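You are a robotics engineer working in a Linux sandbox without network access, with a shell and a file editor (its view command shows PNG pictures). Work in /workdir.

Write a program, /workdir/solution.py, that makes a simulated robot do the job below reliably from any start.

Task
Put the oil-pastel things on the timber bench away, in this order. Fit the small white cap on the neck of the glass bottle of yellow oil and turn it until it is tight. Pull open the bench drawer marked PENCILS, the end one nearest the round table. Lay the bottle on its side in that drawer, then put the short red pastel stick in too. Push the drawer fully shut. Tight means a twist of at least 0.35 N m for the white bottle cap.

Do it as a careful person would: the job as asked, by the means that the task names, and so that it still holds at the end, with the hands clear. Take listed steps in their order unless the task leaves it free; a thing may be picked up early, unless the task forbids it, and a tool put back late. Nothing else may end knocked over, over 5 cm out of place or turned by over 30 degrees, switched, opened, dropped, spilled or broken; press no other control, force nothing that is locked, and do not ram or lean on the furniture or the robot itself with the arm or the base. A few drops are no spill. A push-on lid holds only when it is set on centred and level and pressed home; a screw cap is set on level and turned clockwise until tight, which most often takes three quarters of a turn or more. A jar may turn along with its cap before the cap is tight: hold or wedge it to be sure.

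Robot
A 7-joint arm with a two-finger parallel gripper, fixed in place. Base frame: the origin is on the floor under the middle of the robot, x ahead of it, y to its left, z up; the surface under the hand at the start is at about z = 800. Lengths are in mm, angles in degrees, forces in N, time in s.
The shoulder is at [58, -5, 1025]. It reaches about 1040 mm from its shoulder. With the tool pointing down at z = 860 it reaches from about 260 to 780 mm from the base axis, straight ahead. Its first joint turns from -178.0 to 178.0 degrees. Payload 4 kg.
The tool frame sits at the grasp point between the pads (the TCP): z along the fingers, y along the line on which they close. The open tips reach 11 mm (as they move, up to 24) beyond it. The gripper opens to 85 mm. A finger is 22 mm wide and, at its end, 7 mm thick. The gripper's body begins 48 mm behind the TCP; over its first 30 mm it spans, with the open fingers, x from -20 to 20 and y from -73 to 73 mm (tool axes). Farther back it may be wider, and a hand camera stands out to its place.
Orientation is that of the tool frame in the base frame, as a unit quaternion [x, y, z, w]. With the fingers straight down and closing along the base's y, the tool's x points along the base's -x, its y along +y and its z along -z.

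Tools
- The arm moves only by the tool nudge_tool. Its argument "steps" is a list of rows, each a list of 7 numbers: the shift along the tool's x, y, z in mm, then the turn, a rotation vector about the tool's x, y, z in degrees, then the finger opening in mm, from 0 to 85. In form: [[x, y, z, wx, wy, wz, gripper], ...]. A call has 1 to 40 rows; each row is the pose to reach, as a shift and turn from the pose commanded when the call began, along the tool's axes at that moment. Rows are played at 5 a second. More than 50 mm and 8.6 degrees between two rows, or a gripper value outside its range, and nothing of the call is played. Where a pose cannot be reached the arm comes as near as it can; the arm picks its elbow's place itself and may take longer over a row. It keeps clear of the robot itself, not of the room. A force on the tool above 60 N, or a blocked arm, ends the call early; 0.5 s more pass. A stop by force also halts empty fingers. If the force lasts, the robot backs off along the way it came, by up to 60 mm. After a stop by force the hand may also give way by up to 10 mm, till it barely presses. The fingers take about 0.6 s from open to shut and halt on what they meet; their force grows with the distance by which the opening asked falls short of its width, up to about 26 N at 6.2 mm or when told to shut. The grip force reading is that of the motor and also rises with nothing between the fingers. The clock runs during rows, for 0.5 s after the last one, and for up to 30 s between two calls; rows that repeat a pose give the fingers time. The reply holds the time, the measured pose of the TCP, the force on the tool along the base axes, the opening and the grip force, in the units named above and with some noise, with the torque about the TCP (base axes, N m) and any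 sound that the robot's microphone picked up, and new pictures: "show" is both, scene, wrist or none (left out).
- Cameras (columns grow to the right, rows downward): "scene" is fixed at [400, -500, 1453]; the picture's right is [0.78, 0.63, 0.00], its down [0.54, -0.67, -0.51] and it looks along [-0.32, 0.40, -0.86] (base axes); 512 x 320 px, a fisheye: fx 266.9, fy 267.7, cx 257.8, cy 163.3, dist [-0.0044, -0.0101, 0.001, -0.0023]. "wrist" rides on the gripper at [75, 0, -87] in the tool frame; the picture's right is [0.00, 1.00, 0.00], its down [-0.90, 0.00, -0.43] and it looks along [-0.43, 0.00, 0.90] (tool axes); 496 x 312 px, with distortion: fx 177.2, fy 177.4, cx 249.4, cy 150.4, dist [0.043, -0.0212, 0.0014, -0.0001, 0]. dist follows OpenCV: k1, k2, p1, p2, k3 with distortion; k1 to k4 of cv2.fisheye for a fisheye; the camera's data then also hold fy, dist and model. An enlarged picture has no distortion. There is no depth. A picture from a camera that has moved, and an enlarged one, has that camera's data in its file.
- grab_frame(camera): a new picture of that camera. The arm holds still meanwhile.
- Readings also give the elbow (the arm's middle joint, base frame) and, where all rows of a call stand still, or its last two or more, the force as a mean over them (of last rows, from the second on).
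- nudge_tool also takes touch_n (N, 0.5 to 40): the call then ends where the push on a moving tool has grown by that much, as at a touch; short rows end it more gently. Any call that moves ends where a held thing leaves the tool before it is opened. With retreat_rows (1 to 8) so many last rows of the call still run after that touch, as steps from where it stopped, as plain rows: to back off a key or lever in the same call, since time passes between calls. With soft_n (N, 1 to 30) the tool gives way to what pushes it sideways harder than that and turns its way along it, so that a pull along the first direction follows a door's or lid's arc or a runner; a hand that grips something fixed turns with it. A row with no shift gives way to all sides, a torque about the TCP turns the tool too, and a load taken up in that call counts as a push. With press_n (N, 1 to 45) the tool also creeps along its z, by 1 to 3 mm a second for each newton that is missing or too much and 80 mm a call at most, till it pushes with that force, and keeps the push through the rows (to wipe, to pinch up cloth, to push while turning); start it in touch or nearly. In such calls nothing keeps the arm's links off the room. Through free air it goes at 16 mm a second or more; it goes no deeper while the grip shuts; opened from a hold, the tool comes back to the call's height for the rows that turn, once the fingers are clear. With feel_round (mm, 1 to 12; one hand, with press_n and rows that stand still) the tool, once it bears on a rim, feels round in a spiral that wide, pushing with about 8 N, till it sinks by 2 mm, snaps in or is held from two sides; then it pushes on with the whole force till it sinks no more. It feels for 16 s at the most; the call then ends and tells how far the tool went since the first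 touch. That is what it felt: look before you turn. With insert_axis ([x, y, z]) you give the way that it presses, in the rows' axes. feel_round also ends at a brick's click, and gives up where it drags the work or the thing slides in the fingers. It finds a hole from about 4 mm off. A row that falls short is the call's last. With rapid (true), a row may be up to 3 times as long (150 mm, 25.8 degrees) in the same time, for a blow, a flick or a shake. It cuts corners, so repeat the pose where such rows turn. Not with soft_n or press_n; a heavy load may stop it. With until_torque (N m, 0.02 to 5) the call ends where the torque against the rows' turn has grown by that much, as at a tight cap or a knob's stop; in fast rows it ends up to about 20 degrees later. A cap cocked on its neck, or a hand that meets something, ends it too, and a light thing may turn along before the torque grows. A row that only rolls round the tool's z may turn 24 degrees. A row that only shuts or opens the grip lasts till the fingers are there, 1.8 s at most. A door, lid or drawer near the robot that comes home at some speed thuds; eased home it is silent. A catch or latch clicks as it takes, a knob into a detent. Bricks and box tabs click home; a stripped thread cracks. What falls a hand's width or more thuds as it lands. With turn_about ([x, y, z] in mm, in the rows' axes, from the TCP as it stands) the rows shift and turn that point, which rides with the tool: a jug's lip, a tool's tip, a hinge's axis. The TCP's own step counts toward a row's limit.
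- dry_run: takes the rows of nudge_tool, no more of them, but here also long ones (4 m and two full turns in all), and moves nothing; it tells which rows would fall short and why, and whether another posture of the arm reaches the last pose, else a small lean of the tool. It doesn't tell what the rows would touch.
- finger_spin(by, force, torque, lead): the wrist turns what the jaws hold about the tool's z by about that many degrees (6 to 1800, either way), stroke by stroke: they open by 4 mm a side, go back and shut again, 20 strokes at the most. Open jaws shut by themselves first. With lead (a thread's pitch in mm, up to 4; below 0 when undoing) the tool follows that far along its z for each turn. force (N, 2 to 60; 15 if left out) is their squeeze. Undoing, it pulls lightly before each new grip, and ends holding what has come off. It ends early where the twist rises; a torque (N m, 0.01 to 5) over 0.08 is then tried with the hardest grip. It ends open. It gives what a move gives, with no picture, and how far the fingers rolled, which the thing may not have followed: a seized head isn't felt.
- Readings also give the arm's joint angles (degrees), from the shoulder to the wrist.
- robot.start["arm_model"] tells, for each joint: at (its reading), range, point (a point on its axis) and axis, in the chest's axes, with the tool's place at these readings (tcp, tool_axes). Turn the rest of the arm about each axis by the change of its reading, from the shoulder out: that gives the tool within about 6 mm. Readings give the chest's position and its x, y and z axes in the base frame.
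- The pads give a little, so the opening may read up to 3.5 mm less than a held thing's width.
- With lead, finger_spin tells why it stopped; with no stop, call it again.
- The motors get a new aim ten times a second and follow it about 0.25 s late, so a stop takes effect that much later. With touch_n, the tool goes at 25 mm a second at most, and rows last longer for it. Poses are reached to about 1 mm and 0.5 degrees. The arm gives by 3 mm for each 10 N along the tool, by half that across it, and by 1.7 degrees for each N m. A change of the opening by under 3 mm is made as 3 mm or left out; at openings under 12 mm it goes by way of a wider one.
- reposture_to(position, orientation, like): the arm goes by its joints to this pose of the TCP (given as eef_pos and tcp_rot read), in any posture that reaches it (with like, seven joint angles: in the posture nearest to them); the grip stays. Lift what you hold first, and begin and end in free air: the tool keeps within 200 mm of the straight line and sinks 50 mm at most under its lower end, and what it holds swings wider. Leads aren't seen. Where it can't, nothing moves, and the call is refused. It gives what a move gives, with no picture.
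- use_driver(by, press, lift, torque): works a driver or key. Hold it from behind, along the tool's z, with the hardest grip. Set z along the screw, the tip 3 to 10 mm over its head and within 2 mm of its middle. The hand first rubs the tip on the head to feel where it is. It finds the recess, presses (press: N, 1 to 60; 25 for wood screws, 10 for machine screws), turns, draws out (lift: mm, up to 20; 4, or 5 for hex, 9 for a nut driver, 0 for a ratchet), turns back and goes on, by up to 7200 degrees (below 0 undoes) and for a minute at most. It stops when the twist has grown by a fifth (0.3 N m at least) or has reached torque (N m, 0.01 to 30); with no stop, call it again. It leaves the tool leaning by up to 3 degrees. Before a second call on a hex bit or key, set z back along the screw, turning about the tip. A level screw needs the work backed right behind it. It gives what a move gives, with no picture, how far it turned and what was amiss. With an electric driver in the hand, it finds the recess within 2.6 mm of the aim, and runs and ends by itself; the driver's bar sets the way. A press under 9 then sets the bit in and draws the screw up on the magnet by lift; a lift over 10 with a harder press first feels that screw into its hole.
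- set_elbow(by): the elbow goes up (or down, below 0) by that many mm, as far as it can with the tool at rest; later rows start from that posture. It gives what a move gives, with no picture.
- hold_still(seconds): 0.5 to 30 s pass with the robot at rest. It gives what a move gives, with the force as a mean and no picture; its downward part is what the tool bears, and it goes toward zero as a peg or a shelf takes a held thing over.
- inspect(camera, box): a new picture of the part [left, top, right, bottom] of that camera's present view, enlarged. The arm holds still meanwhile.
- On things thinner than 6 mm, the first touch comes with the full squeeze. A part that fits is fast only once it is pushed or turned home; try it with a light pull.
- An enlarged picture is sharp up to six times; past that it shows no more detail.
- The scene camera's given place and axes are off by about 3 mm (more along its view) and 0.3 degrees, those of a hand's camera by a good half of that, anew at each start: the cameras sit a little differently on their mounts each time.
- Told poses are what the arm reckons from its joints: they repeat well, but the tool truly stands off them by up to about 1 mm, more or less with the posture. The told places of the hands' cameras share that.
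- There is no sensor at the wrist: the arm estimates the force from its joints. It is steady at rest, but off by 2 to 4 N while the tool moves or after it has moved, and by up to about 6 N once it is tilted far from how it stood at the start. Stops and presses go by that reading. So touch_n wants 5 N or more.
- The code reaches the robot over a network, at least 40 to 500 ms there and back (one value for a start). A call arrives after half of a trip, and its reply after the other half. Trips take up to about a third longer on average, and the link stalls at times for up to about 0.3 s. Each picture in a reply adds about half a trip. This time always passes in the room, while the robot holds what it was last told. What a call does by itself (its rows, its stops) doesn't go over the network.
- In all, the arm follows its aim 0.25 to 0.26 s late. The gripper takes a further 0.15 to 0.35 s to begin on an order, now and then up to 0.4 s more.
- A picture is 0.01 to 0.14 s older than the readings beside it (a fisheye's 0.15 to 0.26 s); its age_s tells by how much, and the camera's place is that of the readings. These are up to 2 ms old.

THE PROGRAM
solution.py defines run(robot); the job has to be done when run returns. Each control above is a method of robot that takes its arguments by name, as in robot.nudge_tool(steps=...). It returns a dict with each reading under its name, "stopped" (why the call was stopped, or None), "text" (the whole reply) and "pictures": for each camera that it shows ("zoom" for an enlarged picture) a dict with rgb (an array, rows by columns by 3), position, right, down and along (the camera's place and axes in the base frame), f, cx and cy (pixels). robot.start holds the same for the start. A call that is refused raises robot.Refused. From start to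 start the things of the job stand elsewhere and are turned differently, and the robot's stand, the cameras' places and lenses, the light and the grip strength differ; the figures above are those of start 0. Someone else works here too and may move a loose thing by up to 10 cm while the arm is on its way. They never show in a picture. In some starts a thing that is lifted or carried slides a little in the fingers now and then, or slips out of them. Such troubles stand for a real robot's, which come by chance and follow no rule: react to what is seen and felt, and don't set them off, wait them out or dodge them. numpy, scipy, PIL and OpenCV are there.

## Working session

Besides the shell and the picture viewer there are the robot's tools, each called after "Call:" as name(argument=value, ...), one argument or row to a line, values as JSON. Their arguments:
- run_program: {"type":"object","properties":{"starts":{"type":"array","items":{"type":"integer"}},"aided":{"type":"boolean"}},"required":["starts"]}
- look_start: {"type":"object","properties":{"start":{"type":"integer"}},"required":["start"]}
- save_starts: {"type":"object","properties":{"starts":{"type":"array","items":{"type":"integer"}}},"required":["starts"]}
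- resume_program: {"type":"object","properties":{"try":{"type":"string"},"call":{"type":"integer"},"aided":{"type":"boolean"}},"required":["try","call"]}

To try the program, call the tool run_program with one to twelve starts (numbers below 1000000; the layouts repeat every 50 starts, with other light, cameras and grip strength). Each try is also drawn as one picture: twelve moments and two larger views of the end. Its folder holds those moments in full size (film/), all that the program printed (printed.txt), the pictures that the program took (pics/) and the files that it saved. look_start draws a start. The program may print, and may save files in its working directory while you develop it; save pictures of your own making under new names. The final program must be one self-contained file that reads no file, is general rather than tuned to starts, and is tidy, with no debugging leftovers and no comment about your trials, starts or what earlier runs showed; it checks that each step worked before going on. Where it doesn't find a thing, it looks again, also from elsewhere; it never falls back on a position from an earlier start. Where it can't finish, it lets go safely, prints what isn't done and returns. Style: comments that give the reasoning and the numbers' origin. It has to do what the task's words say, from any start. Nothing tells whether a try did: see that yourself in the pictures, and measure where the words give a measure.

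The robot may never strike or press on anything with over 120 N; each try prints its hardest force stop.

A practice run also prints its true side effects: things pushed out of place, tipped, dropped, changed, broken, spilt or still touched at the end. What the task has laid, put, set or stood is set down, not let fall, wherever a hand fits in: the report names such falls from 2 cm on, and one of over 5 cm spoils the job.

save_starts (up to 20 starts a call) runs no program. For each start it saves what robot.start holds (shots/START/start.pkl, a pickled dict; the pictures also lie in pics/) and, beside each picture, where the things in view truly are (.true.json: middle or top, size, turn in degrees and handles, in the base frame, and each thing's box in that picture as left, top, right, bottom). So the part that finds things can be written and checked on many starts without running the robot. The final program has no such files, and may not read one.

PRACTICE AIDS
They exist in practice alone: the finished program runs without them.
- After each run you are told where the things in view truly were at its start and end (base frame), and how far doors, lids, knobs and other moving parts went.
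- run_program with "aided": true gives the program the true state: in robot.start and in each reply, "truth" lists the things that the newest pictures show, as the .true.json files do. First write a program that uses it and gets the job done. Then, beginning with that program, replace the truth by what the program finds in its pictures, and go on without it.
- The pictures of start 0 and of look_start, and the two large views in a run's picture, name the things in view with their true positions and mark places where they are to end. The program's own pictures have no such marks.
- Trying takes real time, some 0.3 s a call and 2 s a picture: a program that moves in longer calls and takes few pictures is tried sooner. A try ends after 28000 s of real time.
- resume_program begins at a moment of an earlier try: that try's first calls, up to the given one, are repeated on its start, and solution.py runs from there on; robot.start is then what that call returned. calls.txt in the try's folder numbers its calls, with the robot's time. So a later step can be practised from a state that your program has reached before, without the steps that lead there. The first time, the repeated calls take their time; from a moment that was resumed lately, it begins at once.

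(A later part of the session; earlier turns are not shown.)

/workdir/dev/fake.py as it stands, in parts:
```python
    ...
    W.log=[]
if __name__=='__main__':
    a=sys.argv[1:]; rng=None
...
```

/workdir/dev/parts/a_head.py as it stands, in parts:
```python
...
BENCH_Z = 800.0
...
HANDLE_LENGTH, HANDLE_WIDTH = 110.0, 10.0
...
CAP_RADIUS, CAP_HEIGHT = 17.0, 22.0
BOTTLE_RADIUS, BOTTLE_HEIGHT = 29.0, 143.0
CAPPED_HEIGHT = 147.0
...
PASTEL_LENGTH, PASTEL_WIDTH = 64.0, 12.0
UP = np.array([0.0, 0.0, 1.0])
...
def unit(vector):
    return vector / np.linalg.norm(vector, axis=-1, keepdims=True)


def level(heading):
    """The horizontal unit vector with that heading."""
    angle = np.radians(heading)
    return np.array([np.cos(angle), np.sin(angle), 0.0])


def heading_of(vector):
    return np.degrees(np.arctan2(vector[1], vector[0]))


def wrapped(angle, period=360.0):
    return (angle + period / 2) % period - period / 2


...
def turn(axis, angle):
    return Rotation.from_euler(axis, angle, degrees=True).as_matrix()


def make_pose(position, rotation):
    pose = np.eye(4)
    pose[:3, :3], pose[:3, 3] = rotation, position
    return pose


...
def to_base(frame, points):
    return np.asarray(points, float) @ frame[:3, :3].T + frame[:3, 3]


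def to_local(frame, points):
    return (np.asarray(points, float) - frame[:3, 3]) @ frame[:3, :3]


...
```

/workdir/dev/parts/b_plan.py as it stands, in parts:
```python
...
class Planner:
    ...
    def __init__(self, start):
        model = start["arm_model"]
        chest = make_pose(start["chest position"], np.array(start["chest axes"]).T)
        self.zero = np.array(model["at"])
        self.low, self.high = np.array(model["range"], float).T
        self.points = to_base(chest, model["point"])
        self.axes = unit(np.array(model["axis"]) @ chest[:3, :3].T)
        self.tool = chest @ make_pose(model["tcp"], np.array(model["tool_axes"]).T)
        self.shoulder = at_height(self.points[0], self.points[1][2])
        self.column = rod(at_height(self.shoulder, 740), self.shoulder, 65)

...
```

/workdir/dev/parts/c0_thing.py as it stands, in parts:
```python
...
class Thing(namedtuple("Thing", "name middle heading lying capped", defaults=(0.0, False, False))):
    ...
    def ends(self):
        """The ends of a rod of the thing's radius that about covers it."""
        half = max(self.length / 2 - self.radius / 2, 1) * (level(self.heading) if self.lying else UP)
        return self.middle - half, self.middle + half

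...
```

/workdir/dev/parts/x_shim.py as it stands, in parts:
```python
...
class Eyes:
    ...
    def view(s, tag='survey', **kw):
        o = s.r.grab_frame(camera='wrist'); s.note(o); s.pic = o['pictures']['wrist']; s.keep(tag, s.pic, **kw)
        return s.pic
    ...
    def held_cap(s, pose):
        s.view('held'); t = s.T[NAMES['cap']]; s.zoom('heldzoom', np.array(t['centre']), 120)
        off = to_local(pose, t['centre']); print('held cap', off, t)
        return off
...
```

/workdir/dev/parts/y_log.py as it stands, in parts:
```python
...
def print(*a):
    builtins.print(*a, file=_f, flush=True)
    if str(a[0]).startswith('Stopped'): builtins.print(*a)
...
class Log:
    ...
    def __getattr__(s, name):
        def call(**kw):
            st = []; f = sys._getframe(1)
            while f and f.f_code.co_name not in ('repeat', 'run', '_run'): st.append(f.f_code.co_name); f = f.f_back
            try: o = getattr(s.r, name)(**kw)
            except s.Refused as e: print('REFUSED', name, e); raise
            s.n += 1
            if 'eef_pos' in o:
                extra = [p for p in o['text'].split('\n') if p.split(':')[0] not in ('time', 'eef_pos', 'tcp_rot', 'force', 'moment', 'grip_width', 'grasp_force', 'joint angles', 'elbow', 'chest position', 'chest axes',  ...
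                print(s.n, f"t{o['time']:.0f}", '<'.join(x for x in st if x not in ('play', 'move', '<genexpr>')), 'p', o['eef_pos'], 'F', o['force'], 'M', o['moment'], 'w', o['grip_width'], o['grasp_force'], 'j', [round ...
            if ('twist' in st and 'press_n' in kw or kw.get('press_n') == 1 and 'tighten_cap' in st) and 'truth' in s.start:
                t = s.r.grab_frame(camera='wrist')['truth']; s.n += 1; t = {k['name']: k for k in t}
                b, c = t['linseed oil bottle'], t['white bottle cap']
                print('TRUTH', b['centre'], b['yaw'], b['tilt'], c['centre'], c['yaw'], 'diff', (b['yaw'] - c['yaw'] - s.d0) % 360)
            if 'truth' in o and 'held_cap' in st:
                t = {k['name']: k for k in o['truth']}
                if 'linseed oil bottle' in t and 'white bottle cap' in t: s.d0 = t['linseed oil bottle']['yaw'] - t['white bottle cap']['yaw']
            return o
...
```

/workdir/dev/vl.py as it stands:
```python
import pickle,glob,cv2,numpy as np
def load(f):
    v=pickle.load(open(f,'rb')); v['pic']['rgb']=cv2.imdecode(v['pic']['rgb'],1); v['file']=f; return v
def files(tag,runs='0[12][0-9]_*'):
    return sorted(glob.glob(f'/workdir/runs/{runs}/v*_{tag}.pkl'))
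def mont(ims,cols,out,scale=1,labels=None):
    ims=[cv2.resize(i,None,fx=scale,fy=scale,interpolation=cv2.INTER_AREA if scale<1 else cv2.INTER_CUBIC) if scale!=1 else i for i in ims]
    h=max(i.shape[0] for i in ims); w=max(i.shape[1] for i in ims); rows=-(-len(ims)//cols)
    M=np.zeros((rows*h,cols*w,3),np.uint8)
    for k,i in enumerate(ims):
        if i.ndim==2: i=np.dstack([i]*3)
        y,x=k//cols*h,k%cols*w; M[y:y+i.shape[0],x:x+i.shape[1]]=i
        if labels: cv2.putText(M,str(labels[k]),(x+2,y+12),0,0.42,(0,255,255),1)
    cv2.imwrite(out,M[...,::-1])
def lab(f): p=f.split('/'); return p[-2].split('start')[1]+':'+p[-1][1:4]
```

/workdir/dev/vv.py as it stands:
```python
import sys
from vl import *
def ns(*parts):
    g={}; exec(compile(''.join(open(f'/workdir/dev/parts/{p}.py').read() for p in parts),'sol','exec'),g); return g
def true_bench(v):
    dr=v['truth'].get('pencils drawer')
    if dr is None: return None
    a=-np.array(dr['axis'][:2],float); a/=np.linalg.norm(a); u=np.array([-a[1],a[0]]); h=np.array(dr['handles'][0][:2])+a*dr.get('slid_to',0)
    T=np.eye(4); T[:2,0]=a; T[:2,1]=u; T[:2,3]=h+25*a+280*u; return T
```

View /workdir/view/a.png

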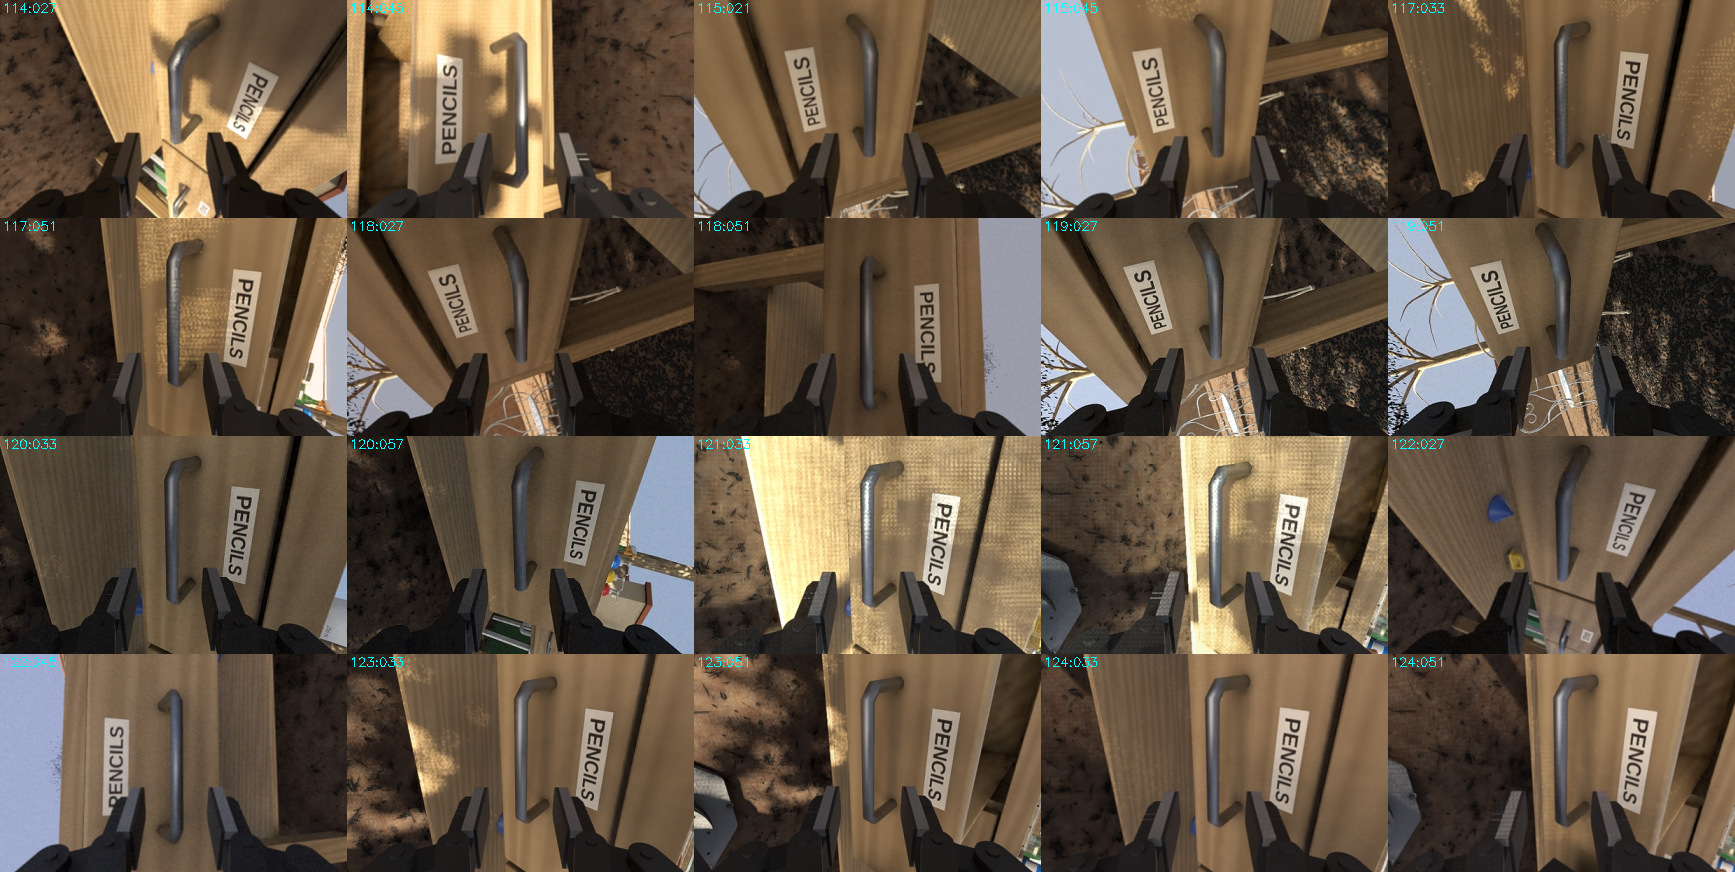

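View /workdir/view/b.png

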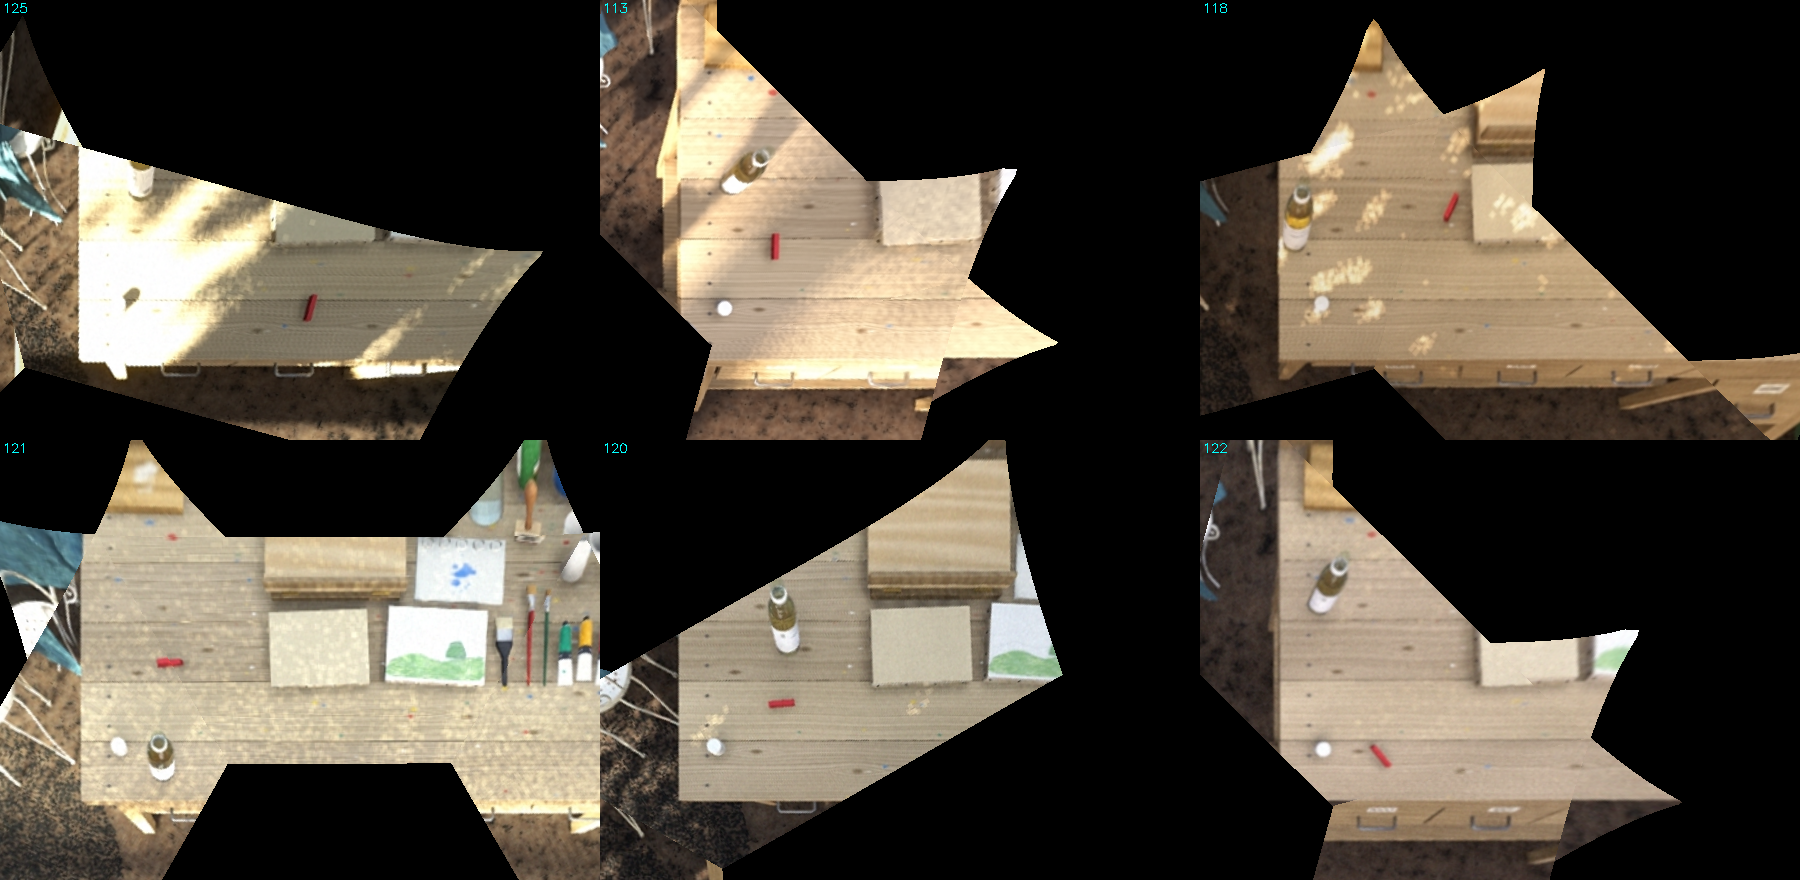

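```bash
cd /workdir/dev; cat > parts/c1_view.py <<'EOF'


class View:
    """A picture with its camera."""

    def __init__(self, picture):
        self.position = np.array(picture["position"], float)
        self.axes = np.column_stack([picture["right"], picture["down"], picture["along"]])
        self.focal = np.array([picture["f"], picture.get("fy", picture["f"])])
        self.centre = np.array([picture["cx"], picture["cy"]])
        self.distortion = np.array(picture.get("dist", np.zeros(5)), float)
        self.size = np.array(picture["rgb"].shape[1::-1])
        # Differences of logarithms don't depend on the exposure or the colour cast.
        red, green, blue = np.log(np.moveaxis(picture["rgb"], 2, 0).astype(np.float32) + 12)
        self.white = blue + 2 * (blue - red)        # white over wood over oil
        self.plain = blue - red                     # white and grey over wood, in sun or shade
        self.red = red - green
        self.pale = green + 4 * np.minimum(green - red, -0.03)      # the bench top over soil and mulch

    def project(self, points):
        """Column and row of points; far outside the picture for those that are behind."""
        local = (points - self.position) @ self.axes
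        flat = local[..., :2] / np.maximum(local[..., 2:], 1e-3)
        x, y = flat[..., :1], flat[..., 1:]
        k1, k2, p1, p2, k3 = self.distortion
        # The polynomial holds within the picture only, and would fold far points back into it.
        square = np.minimum(x * x + y * y, 3)
        bend = 1 + square * (k1 + square * (k2 + square * k3)) + 2 * np.clip(p1 * y + p2 * x, -0.01, 0.01)
        return (flat * bend + square * (p2, p1)) * self.focal + self.centre

    def pixel_size(self, point):
        """In mm, at a point."""
        return np.linalg.norm(point - self.position) / self.focal[0]

    def sample(self, image, points):
        """An image's values at rows of points; NaN outside of it."""
        pixels = np.clip(self.project(points), -9, 9999).astype(np.float32)
        return cv2.remap(image, pixels, None, cv2.INTER_LINEAR, borderValue=np.nan)

    def edge_score(self, image, points, tangents, weights, reach):
        """How well each row of points lies on edges of the image, from -1 to 1.

        Seen along its tangent, an edge is to be higher on the left.  It is
        sampled reach mm to either side; no one point counts for too much.
        """
        blur = 0.5 * reach / self.pixel_size(points.mean(axis=(0, 1)))
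        image = cv2.GaussianBlur(image, (0, 0), max(blur, 0.5))
        across = reach * unit(np.cross(tangents, points - self.position))
        step = np.nan_to_num(self.sample(image, points + across) - self.sample(image, points - across))
        return step / (np.abs(step) + 0.25) @ weights / weights.sum()


# Outlines of round things, as seen from any side.  A row holds a point, its tangent
# and a weight.  Points and tangents count along four ways: toward the camera across
# the axis, to the picture's right, along the axis from the foot, and the picture's up.

def rim(height, radius, begin, end, weight, count=12):
    """Part of a circle round the axis; 0 degrees is nearest to the camera.
    With rising angles the whiter side is above the near half, and within the far one."""
    angle, way = np.radians(np.linspace(begin, end, count)), np.sign(end - begin)
    cos, sin, one = np.cos(angle), np.sin(angle), np.ones(count)
    return np.column_stack([radius * cos, radius * sin, height * one, 0 * one,
                            -way * sin, way * cos, 0 * one, 0 * one, weight / count * one])


def flanks(begin, end, radius, weight, count=4):
    """Both sides of a cylinder; with rising heights it is whiter than what is behind it."""
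    return np.array([(0, side * radius, height, 0, 0, 0, side * np.sign(end - begin), 0, weight / count / 2)
                     for side in (-1, 1) for height in np.linspace(begin, end, count)])


def dome(height, radius, weight, count=5):
    """Both sides of a dark half ball, short of its top."""
    return np.array([(0, side * radius * np.cos(angle), height, radius * np.sin(angle),
                      0, np.sin(angle), 0, -side * np.cos(angle), weight / count / 2)
                     for side in (-1, 1) for angle in np.radians(np.linspace(0, 45, count))])


def cap_outline(foot, weight):
    top = foot + CAP_HEIGHT
    return np.vstack([rim(top, CAP_RADIUS, 90, 270, 0.45 * weight, 14), flanks(foot + 3, top - 3, CAP_RADIUS, 0.1 * weight, 2),
                      rim(top, CAP_RADIUS, -80, 80, 0.2 * weight), rim(foot, CAP_RADIUS, -80, 80, 0.25 * weight)])


RING_RADIUS, RING_BORE, RING_FOOT, RING_TOP = 16.0, 13.0, 117.0, 123.0
LABEL_FOOT, LABEL_TOP, SHOULDER = 15.0, 70.0, 90.0
RING = np.vstack([rim(RING_FOOT, RING_RADIUS, -90, 90, 2, 14), rim(RING_TOP, RING_BORE, 80, -80, 1.5)])
BODY = np.vstack([rim(LABEL_TOP, BOTTLE_RADIUS, 75, -75, 2), rim(LABEL_FOOT, BOTTLE_RADIUS, -75, 75, 1),
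                  flanks(SHOULDER - 3, LABEL_TOP + 4, BOTTLE_RADIUS, 1), dome(SHOULDER, BOTTLE_RADIUS, 1)])
OUTLINES = {("cap", False): cap_outline(0, 1), ("bottle", False): np.vstack([BODY, RING]),
            ("bottle", True): np.vstack([BODY, RING[:14], cap_outline(CAPPED_HEIGHT - CAP_HEIGHT, 4)[:18]])}


def lay_out(view, outline, feet, axes):
    """An outline's points, tangents and weights, for things with these feet and axes."""
    axes = np.broadcast_to(axes, feet.shape)
    back = unit(view.position - feet - outline[:, 2].mean() * axes)
    right = unit(np.cross(axes, back) + 1e-9)
    ways = np.stack([np.cross(right, axes), right, axes, np.cross(back, right)], axis=1)
    return feet[:, None] + outline[:, :4] @ ways, outline[:, 4:8] @ ways, outline[:, 8]


def climb(score, start, reach, finest):
    """Refine a few numbers, all in mm, on ever finer grids; gives them and their score."""
    steps = np.array(list(itertools.product(range(-2, 3), repeat=len(start))))
    while True:
        for _ in range(4):
            tries = start + 0.6 * reach * steps
            scores = score(tries, reach)
            start = tries[np.argmax(scores)]
            if np.abs(steps[np.argmax(scores)]).max() < 2:
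                break
        if reach <= finest:
            return start, scores.max()
        reach /= 2
EOF
cat > t6.py <<'EOF'
from vv import *
g=ns('a_head','c1_view'); globals().update({k:v for k,v in g.items() if not k.startswith('__')})
def draw(w,rgb,pts,tan):
    im=cv2.resize(rgb,None,fx=2,fy=2,interpolation=cv2.INTER_CUBIC)
    a=w.project(pts)*2+0.5; b=w.project(pts+1.0*unit(np.cross(tan,pts-w.position)))*2+0.5
    for p,q in zip(a,b):
        cv2.circle(im,tuple(np.round(p).astype(int)),1,(255,0,0),-1); cv2.circle(im,tuple(np.round(q).astype(int)),0,(0,0,255),-1)
    return im
if __name__=='__main__':
    ims=[]
    for f in [files('zoom_bottle','025_start118')[k] for k in (0,2,3,7)]+[files('heldzoom','025_start121')[0],files('far_cap','025_start121')[0]]:
        v=load(f); w=View(v['pic']); name='cap' if 'far_cap' in f else 'bottle'
        t=v['truth']['white bottle cap' if name=='cap' else 'linseed oil bottle']; O=OUTLINES[name,v['capped']]
        if 'held' in f: O=RING
        sc=lambda p,r: w.edge_score(w.white,*lay_out(w,O,np.column_stack([p,np.full(len(p),800.)]),UP),r)
        p,s=climb(sc,np.array(t['centre'][:2]),4,0.5); print(f[-30:],p-t['centre'][:2],s)
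        P,T,_=lay_out(w,O,np.array([[*p,800.]]),UP); ims.append(draw(w,v['pic']['rgb'],P[0],T[0])[:,246:746])
    mont(ims,3,'../view/a.png')
EOF
python t6.py
```

```text
_start118/v009_zoom_bottle.pkl [0.9 0.9] 0.6387570248598478
_start118/v013_zoom_bottle.pkl [2.4 2.7] 0.5380237087367379
_start118/v021_zoom_bottle.pkl [ 2.7 -0.3] 0.6720437621452561
_start118/v033_zoom_bottle.pkl [1.8 2.4] 0.4643951359943209
025_start121/v029_heldzoom.pkl [ 2.4 -1.5] 0.8327167046313383
/025_start121/v006_far_cap.pkl [-1.5 -5.1] 0.712575690554721
```

View /workdir/view/a.png

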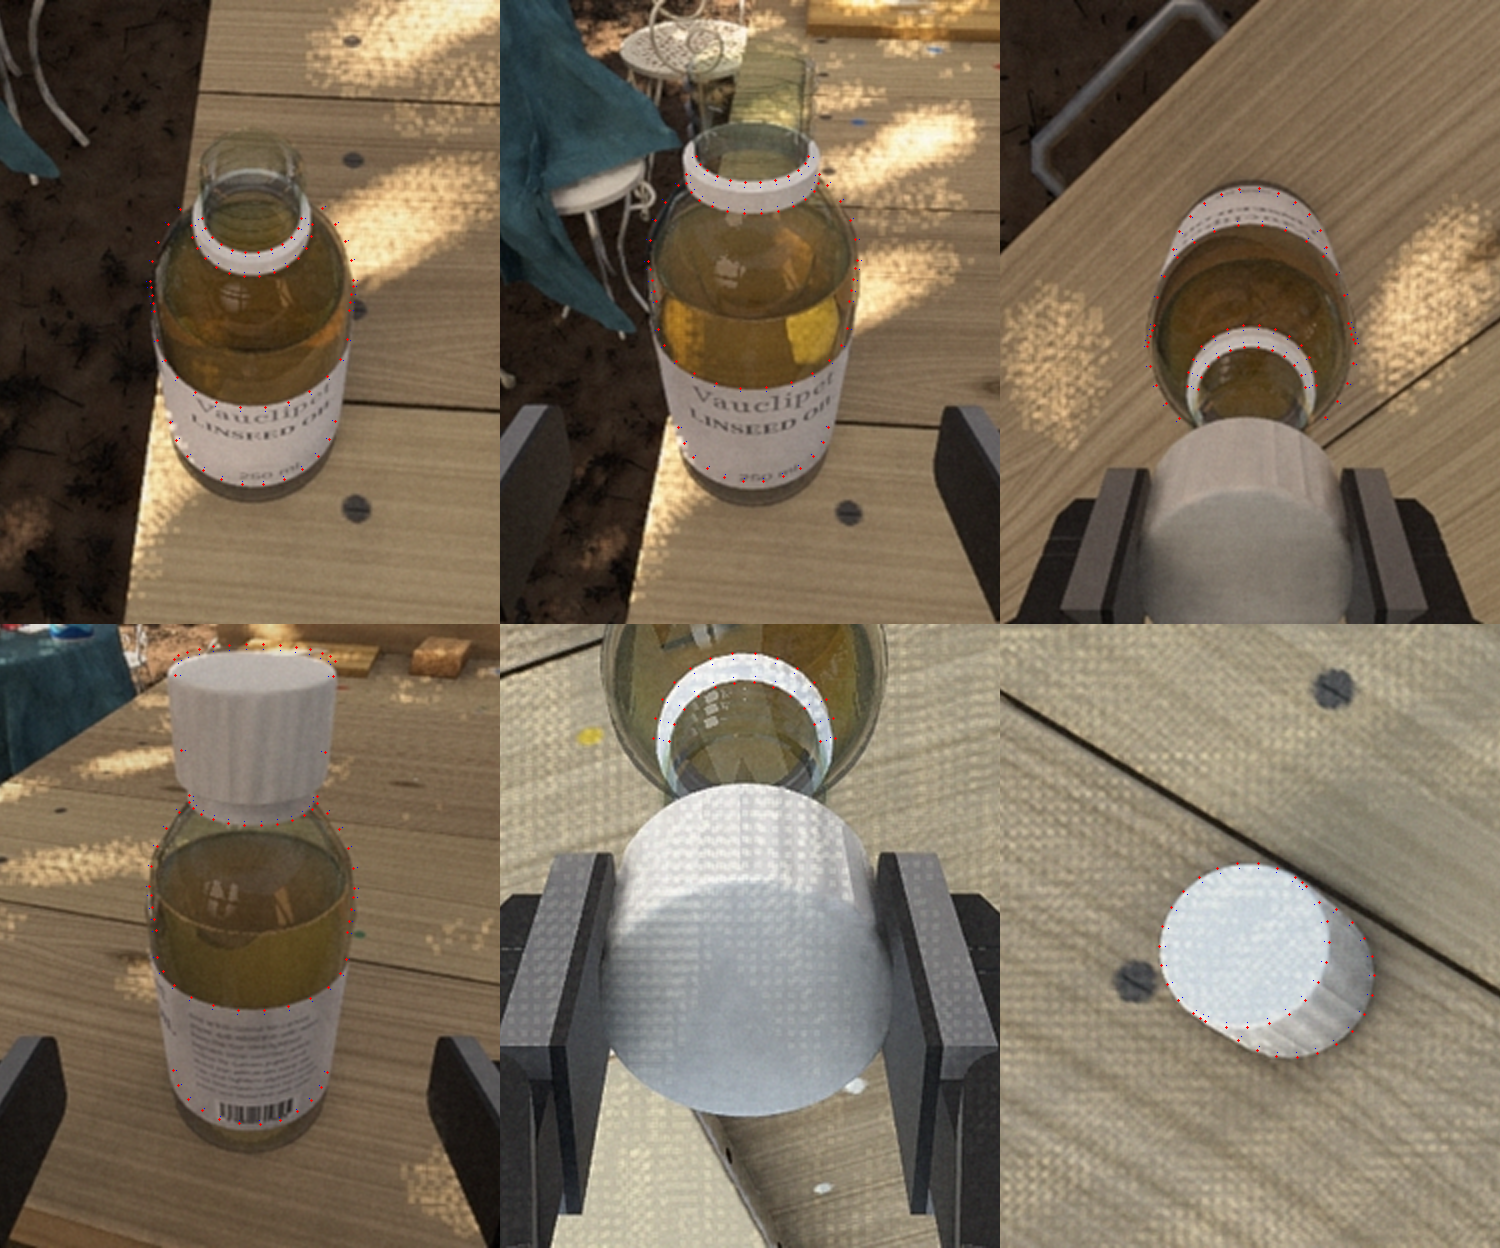

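```bash
cd /workdir/dev; cat > t7.py <<'EOF'
from t6 import *
from scipy.optimize import least_squares
# measure edge positions near the truth, solve dims + per-start camera offsets
def edges(w,O,foot,rng=3.5):
    P,T,_=lay_out(w,O,foot[None],UP); P,T=P[0],T[0]; n=unit(np.cross(T,P-w.position))
    s=np.arange(-rng,rng+.01,0.1); d=max(0.3,w.pixel_size(foot+60*UP)*0.8)
    im=cv2.GaussianBlur(np.exp(np.clip(w.white,0,6)/2.2).astype(np.float32),(0,0),0.7)
    q=P[:,None]+s[None,:,None]*n[:,None]; gr=np.nan_to_num(w.sample(im,q+d*n[:,None])-w.sample(im,q-d*n[:,None]))
    k=gr.argmax(1); ok=(k>0)&(k<len(s)-1)&(gr.max(1)>0.6)
    return (P+s[k,None]*n)[ok],n[ok],ok
def parts(x):
    rr,rb,rf,rt,lf,lt,br,cr,ct,cf,sh,ch=x
    return dict(ring=np.vstack([rim(rf,rr,-80,80,1),rim(rt,rb,70,-70,1)]),ring0=rim(rf,rr,-70,70,1),
      label=np.vstack([rim(lt,br,65,-65,1),rim(lf,br,-65,65,1)]),
      capped=np.vstack([rim(ct,cr,100,260,1),flanks(ct-18,ct-3,cr,1)]),
      cap=np.vstack([rim(ch,cr,100,260,1),rim(ch,cr,-70,70,1),rim(0,cr,-70,70,1)]))
x0=np.array([16,13,117,123,14,70,29,17,147,125,90,22.])
obs=[];starts={}
for f in files('zoom_bottle','02[45]_*')+files('heldzoom','02[45]_*')+files('zoom_cap','02[45]_*'):
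    v=load(f); w=View(v['pic']); cap='zoom_cap' in f
    t=v['truth']['white bottle cap' if cap else 'linseed oil bottle']
    if t['tilt']>1: continue
    foot=np.array([*t['centre'][:2],800.]); keys=['cap'] if cap else ['ring'] if 'held' in f else ['ring0','label','capped'] if v['capped'] else ['ring','label']
    O=np.vstack([parts(x0)[k] for k in keys])
    p,s=climb(lambda p,r: w.edge_score(w.white,*lay_out(w,O,p,UP),r),foot,2,0.5)
    E,n,ok=edges(w,O,p,2.2); st=starts.setdefault(f.split('/')[-2],len(starts))
    w2=View.__new__(View); w2.position=w.position; w2.axes=w.axes
    obs.append((w2,keys,foot,E,n,ok,st))
print(len(obs),len(starts))
def res(z):
    x=z[:12]; c=z[12:].reshape(-1,3); pp=parts(x); out=[(x-x0)*0.05,c.ravel()*0.15]
    for w,keys,foot,E,n,ok,st in obs:
        P=lay_out(w,np.vstack([pp[k] for k in keys]),(foot+w.axes@c[st])[None],UP)[0][0][ok]
        out.append(np.sum((P-E)*n,1))
    return np.concatenate(out)
r=least_squares(res,np.r_[x0,np.zeros(3*len(starts))],loss='soft_l1',f_scale=0.5,max_nfev=12)
print(dict(zip('rr rb rf rt lf lt br cr ct cf sh ch'.split(),r.x[:12].round(2)))); c=r.x[12:].reshape(-1,3); print(c.round(1).tolist(),c.mean(0),c.std(0),np.median(np.abs(r.fun)))
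EOF
time python t7.py
```

```text
198 16
{'rr': np.float64(15.08), 'rb': np.float64(12.5), 'rf': np.float64(119.03), 'rt': np.float64(125.23), 'lf': np.float64(19.3), 'lt': np.float64(76.27), 'br': np.float64(29.15), 'cr': np.float64(17.31), 'ct': np.float64(146.13), 'cf': np.float64(125.0), 'sh': np.float64(90.0), 'ch': np.float64(21.3)}
[[-0.1, 0.7, -1.0], [0.5, -0.2, -0.2], [0.9, 1.4, -0.2], [1.3, -2.5, 1.5], [0.9, -0.7, 1.1], [1.3, 1.1, -1.1], [-1.5, -1.9, 1.2], [-0.4, 0.1, 1.3], [-0.2, 1.1, -1.4], [-0.0, -1.6, -0.1], [-1.0, 0.0, 0.7], [0.7, 2.3, 1.6], [1.4, 0.7, -0.8], [0.3, 0.9, 2.0], [-1.3, 1.8, -4.4], [-1.6, 0.4, 2.4]] [0.07228422 0.22962714 0.1707543 ] [0.97986416 1.3042937  1.65198351] 0.42139753922706613
real	0m13.191s
user	0m14.623s
sys	0m0.142s
```

```bash
cd /workdir/dev; sed -i 's/x0=np.array(.*/x0=np.array([15.1,12.5,119,125.2,19.3,76.3,29,17.2,146.2,125,90,21.4])/' t7.py; python t7.py | sed 's/np.float64//g'
```

```text
198 16
{'rr': (15.09), 'rb': (12.51), 'rf': (119.0), 'rt': (125.23), 'lf': (19.31), 'lt': (76.14), 'br': (29.12), 'cr': (17.33), 'ct': (146.1), 'cf': (125.0), 'sh': (90.0), 'ch': (21.23)}
[[-0.1, 0.7, -1.1], [0.5, -0.2, -0.2], [0.9, 1.5, -0.3], [1.4, -2.5, 1.5], [0.8, -0.7, 1.1], [1.3, 1.1, -1.2], [-1.5, -1.9, 1.3], [-0.4, 0.1, 1.3], [-0.2, 1.1, -1.5], [0.0, -1.6, -0.2], [-1.0, 0.1, 0.6], [0.7, 2.3, 1.5], [1.3, 0.7, -0.9], [0.3, 0.9, 2.1], [-1.3, 1.8, -4.5], [-1.6, 0.4, 2.3]] [0.07703803 0.23828947 0.11233762] [0.97525607 1.31348901 1.677242  ] 0.4196945450360422
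```

```bash
cd /workdir/dev; python - <<'EOF'
s=open('parts/c1_view.py').read()
a=s.index("def cap_outline(")
s=s[:a]+'''def ends(length, weight):
    """Both ends of a stick."""
    return np.array([(0, across, height, 0, 0, way, 0, 0, weight / 4)
                     for height, way in ((0, 1), (length, -1)) for across in (-3, 3)])


# Heights and radii as fitted to wrist pictures.  The cap's ribs stand out a little.
RING = np.vstack([rim(119.0, 15.1, -90, 90, 2), rim(125.2, 12.5, 80, -80, 1.5)])
BODY = np.vstack([rim(76.2, BOTTLE_RADIUS, 75, -75, 2), rim(19.3, BOTTLE_RADIUS, -75, 75, 1),       # the label
                  flanks(90, 80, BOTTLE_RADIUS, 1, 2), dome(90, BOTTLE_RADIUS, 1)])
CAPPED_TOP = np.vstack([rim(119.0, 15.1, -70, 70, 1.5), rim(146.1, 17.3, 100, 260, 1), flanks(128, 143, 17.3, 1.5)])
CAP = np.vstack([rim(21.3, 17.3, 90, 270, 4.5), flanks(5, 16, 17.3, 1, 2),
                 rim(21.3, 17.3, -80, 80, 2), rim(0, 17.3, -80, 80, 2.5)])
HELD_CAP = np.vstack([rim(21.3, 17.3, 110, 250, 1, 20), rim(0, 17.3, -80, 80, 1, 20)])
PASTEL = np.vstack([flanks(4, PASTEL_LENGTH - 4, 7, 3, 8), ends(PASTEL_LENGTH, 1)])
BAR = flanks(-40, 40, HANDLE_WIDTH / 2, 1, 10)


def lay_out(view, outline, feet, axes):
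    """An outline's points, tangents and weights, for things with these feet and axes."""
    axes = np.broadcast_to(axes, feet.shape)
    back = unit(view.position - feet - outline[:, 2].mean() * axes)
    right = unit(np.cross(axes, back) + 1e-9)
    ways = np.stack([np.cross(right, axes), right, axes, np.cross(back, right)], axis=1)
    return feet[:, None] + outline[:, :4] @ ways, outline[:, 4:8] @ ways, outline[:, 8]


def polyline(corners, spacing):
    """Points and tangents along straight edges."""
    points = [np.linspace(a, b, int(np.linalg.norm(b - a) / spacing) + 2)[1:-1]
              for a, b in itertools.pairwise(np.array(corners, float))]
    return np.vstack(points), np.vstack([np.tile(unit(row[-1] - row[0]), (len(row), 1)) for row in points])


def climb(score, start, reach, finest):
    """Refine three numbers, all in mm, on ever finer grids; gives them and their score."""
    steps = np.array(list(itertools.product(range(-2, 3), repeat=3)))
    while True:
        for _ in range(4):
            tries = start + 0.5 * reach * steps
            scores = score(tries, reach)
            start = tries[np.argmax(scores)]
            if np.abs(steps[np.argmax(scores)]).max() < 2:
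                break
        if reach <= finest:
            return start, scores.max()
        reach /= 2


def bench_corner(views):
    """A rough bench frame: where a pale top has two long edges that meet and end."""
    cell, half = 8.0, 225
    offsets = cell * np.arange(-half, half + 1)
    plane = np.dstack([*np.meshgrid(offsets, offsets), np.full((len(offsets),) * 2, BENCH_Z)])
    slopes, seen = np.zeros(plane.shape[:2] + (2,), np.float32), np.zeros(plane.shape[:2], np.float32)
    for view in views:
        image = cv2.GaussianBlur(view.pale, (0, 0), 1.5)
        image[int(0.55 * len(image)):] = np.nan          # the fingers
        top = cv2.blur(view.sample(image, plane), (1, 1))
        slope = np.dstack([cv2.Sobel(top, -1, 1, 0, ksize=5), cv2.Sobel(top, -1, 0, 1, ksize=5)]) / 32
        seen += np.isfinite(slope).all(axis=2)
        slopes += np.nan_to_num(slope / (np.linalg.norm(slope, axis=2, keepdims=True) + 0.3))
    slopes = cv2.GaussianBlur(slopes / np.maximum(seen, 1)[..., None], (0, 0), 1)
    best, arm = (0, None), 110
    for heading in range(0, 360, 2):
        inward, left = level(heading)[:2], level(heading + 90)[:2]
        template = np.zeros((2 * arm + 1, 2 * arm + 1, 2), np.float32)
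        for way, rising in ((inward, -left), (-left, inward)):
            for step in range(-40, arm):
                column, row = np.round(arm + step * way).astype(int)
                template[row, column] += np.sign(step) * rising
        _, score, _, corner = cv2.minMaxLoc(cv2.matchTemplate(slopes, template, cv2.TM_CCORR))
        if score > best[0]:
            best = score, make_pose([*(cell * (np.array(corner) + arm - half)), 0], turn("z", heading))
    return best


def refine_bench(view, bench):
    """Fit the top's two edges in a picture from over it, where nothing shows beyond them but the ground."""
    points, tangents = polyline([(800, 0, BENCH_Z), (0, 0, BENCH_Z), (0, -800, BENCH_Z)], 10)
    pixels = view.project(to_base(bench, points))
    shown = np.all((pixels > 0) & (pixels < view.size * (1, 0.7)), axis=1)

    def frames(tries):
        return np.array([bench @ make_pose((x, y, 0), turn("z", np.degrees(swing / 400))) for x, y, swing in tries])

    def score(tries, reach):
        moved = frames(tries).transpose(0, 2, 1)
        return view.edge_score(view.pale, points @ moved[:, :3, :3] + moved[:, 3:, :3],
                               tangents @ moved[:, :3, :3], shown + 1e-6, reach)
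    best, quality = climb(score, np.zeros(3), 24, 3)
    return frames([best])[0], quality
'''
s=s.replace("self.red = red - green\n","self.red = red - 1.5 * green + 0.5 * blue   # the pastel over wood and oil\n")
open('parts/c1_view.py','w').write(s)
EOF
cat > t8.py <<'EOF'
from t6 import *
import time
for d in sorted(glob.glob('/workdir/runs/015_*')+glob.glob('/workdir/runs/02[45]_*')):
    r=d.split('/')[-1]; vs=[View(load(f)['pic']) for f in files('survey',r)]; v=load(files('search',r)[0]); B=true_bench(v)
    t0=time.time(); s,b=bench_corner(vs); t1=time.time()-t0
    b2,q=refine_bench(View(v['pic']),b)
    e=lambda b: np.r_[to_local(B,b[:3,3])[:2],wrapped(heading_of(b[:3,0])-heading_of(B[:3,0]))].round(1)
    print(r,round(s),e(b),round(q,2),e(b2),round(t1,1))
EOF
python t8.py
```

```text
Traceback (most recent call last):
  File "/workdir/dev/t8.py", line 6, in <module>
    b2,q=refine_bench(View(v['pic']),b)
         ~~~~~~~~~~~~^^^^^^^^^^^^^^^^^^
  File "sol", line 294, in refine_bench
  File "sol", line 107, in to_base
TypeError: 'NoneType' object is not subscriptable
```

```bash
cd /workdir/dev; python - <<'EOF'
from t6 import *
for d in sorted(glob.glob('/workdir/runs/015_*'))[:3]:
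    r=d.split('/')[-1]; print(r,files('survey',r), glob.glob(d+'/v*'))
EOF
```

```text
015_start0 ['/workdir/runs/015_start0/v001_survey.pkl', '/workdir/runs/015_start0/v002_survey.pkl', '/workdir/runs/015_start0/v003_survey.pkl'] ['/workdir/runs/015_start0/v002_survey.pkl', '/workdir/runs/015_start0/v003_survey.pkl', '/workdir/runs/015_start0/v001_survey.pkl', '/workdir/runs/015_start0/v004_search.pkl', '/workdir/runs/015_start0/v006_far_cap.pkl', '/workdir/runs/015_start0/v005_far_bottle.pkl', '/workdir/runs/015_start0/v007_far_pastel.pkl']
015_start101 ['/workdir/runs/015_start101/v001_survey.pkl', '/workdir/runs/015_start101/v002_survey.pkl', '/workdir/runs/015_start101/v003_survey.pkl'] ['/workdir/runs/015_start101/v002_survey.pkl', '/workdir/runs/015_start101/v003_survey.pkl', '/workdir/runs/015_start101/v001_survey.pkl', '/workdir/runs/015_start101/v004_search.pkl', '/workdir/runs/015_start101/v006_far_cap.pkl', '/workdir/runs/015_start101/v005_far_bottle.pkl', '/workdir/runs/015_start101/v007_far_pastel.pkl']
015_start102 ['/workdir/runs/015_start102/v001_survey.pkl', '/workdir/runs/015_start102/v002_survey.pkl', '/workdir/runs/015_start102/v003_survey.pkl'] ['/workdir/runs/015_start102/v002_survey.pkl', '/workdir/runs/015_start102/v003_survey.pkl', '/workdir/runs/015_start102/v001_survey.pkl', '/workdir/runs/015_start102/v004_search.pkl', '/workdir/runs/015_start102/v006_far_cap.pkl', '/workdir/runs/015_start102/v005_far_bottle.pkl', '/workdir/runs/015_start102/v007_far_pastel.pkl']
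```

```bash
cd /workdir/dev; python - <<'EOF'
from t6 import *
r='015_start0'; vs=[View(load(f)['pic']) for f in files('survey',r)]
cell, half = 8.0, 225
offsets = cell * np.arange(-half, half + 1)
plane = np.dstack([*np.meshgrid(offsets, offsets), np.full((len(offsets),) * 2, BENCH_Z)])
for w in vs:
    top=w.sample(w.pale,plane); print(top.dtype,np.isfinite(top).mean(), np.isfinite(cv2.blur(top,(1,1))).mean(), np.isfinite(cv2.Sobel(top,-1,1,0,ksize=5)).mean())
print(bench_corner(vs))
EOF
```

```text
float32 0.10536821352894037 0.0 0.09694642602543743
float32 0.10563861534604058 0.0 0.09865241567150604
float32 0.10555503660257325 0.0 0.09712341630572122
(0, None)
```

```bash
cd /workdir/dev; sed -i 's/top = cv2.blur(view.sample(image, plane), (1, 1))/top = view.sample(image, plane)/' parts/c1_view.py; python t8.py
```

```text
015_start0 80 [  462. -1119.   176.] 0.52 [  496.8 -1115.4   179.4] 1.9
015_start101 76 [-13.7  -4.2   1. ] 0.7 [ 1.2  3.5 -0.3] 2.0
015_start102 66 [-10.  -5.   4.] 0.65 [ 0.8 12.3 -0.7] 1.9
015_start103 98 [-5.9  2.1  1. ] 0.68 [-2.9  3.7  0.1] 1.9
015_start104 70 [518.  -2. -92.] 0.41 [510.7   4.3 -90.9] 1.9
015_start105 86 [  10. -549.   -6.] 0.61 [  45.1 -545.1   -9.7] 1.9
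015_start106 74 [  462.9 -1113.    177. ] 0.58 [  481.3 -1220.6   178.3] 1.9
015_start107 69 [2. 3. 0.] 0.66 [ 0.5  3.  -0.2] 1.9
015_start108 91 [-4.  1.  0.] 0.69 [ 0.5  5.5 -0.4] 1.9
015_start109 92 [-7.3  2.1  1. ] 0.63 [ 1.7  3.8 -0.1] 1.9
015_start110 97 [-6.6  2.8  1. ] 0.67 [-2.1  4.4  0.1] 1.9
015_start15 92 [-60.   1.   0.] 0.7 [-1.5 -0.5  0. ] 2.0
024_start108 91 [-4.  1.  0.] 0.7 [-1.   4.  -0.2] 2.0
024_start111 82 [  470. -1117.   178.] 0.49 [  505.1 -1101.7   179.9] 2.0
024_start112 90 [ 4.  13.4 -1. ] 0.66 [-2.2  1.6  0.1] 2.0
024_start113 70 [353.3 598.9  63. ] 0.02 [363.6 539.8  49.5] 2.0
025_start114 83 [42.2 61.5 -3. ] 0.66 [2.9 0.5 0.2] 2.0
025_start115 93 [-60.   1.   0.] 0.67 [-1.5  2.5  0. ] 2.0
025_start116 90 [4. 1. 0.] 0.68 [1.  4.  0.2] 1.9
025_start117 63 [  2.   7. 178.] 0.24 [ 14.6  24.6 178.9] 1.9
025_start118 108 [-5.9  3.5  1. ] 0.64 [-1.4  2.1  0.1] 1.9
025_start119 88 [-86.  -1.   0.] 0.72 [-2.  -1.   0.4] 1.9
025_start120 74 [-2.  9.  0.] 0.79 [1. 3. 0.] 1.9
025_start121 74 [  454. -1119.   176.] 0.5 [  492.8 -1102.2   179.2] 1.9
025_start122 126 [ 8.9 17.  -1. ] 0.73 [-0.3  2.1  0.1] 2.0
025_start123 77 [  456. -1119.   176.] 0.53 [  493.5 -1099.1   179.4] 2.0
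025_start124 77 [  462. -1117.   176.] 0.54 [  500.1 -1109.1   179.9] 2.0
025_start125 85 [-11.6   9.2  -1. ] 0.73 [ 3.4  4.4 -0.1] 2.0
```

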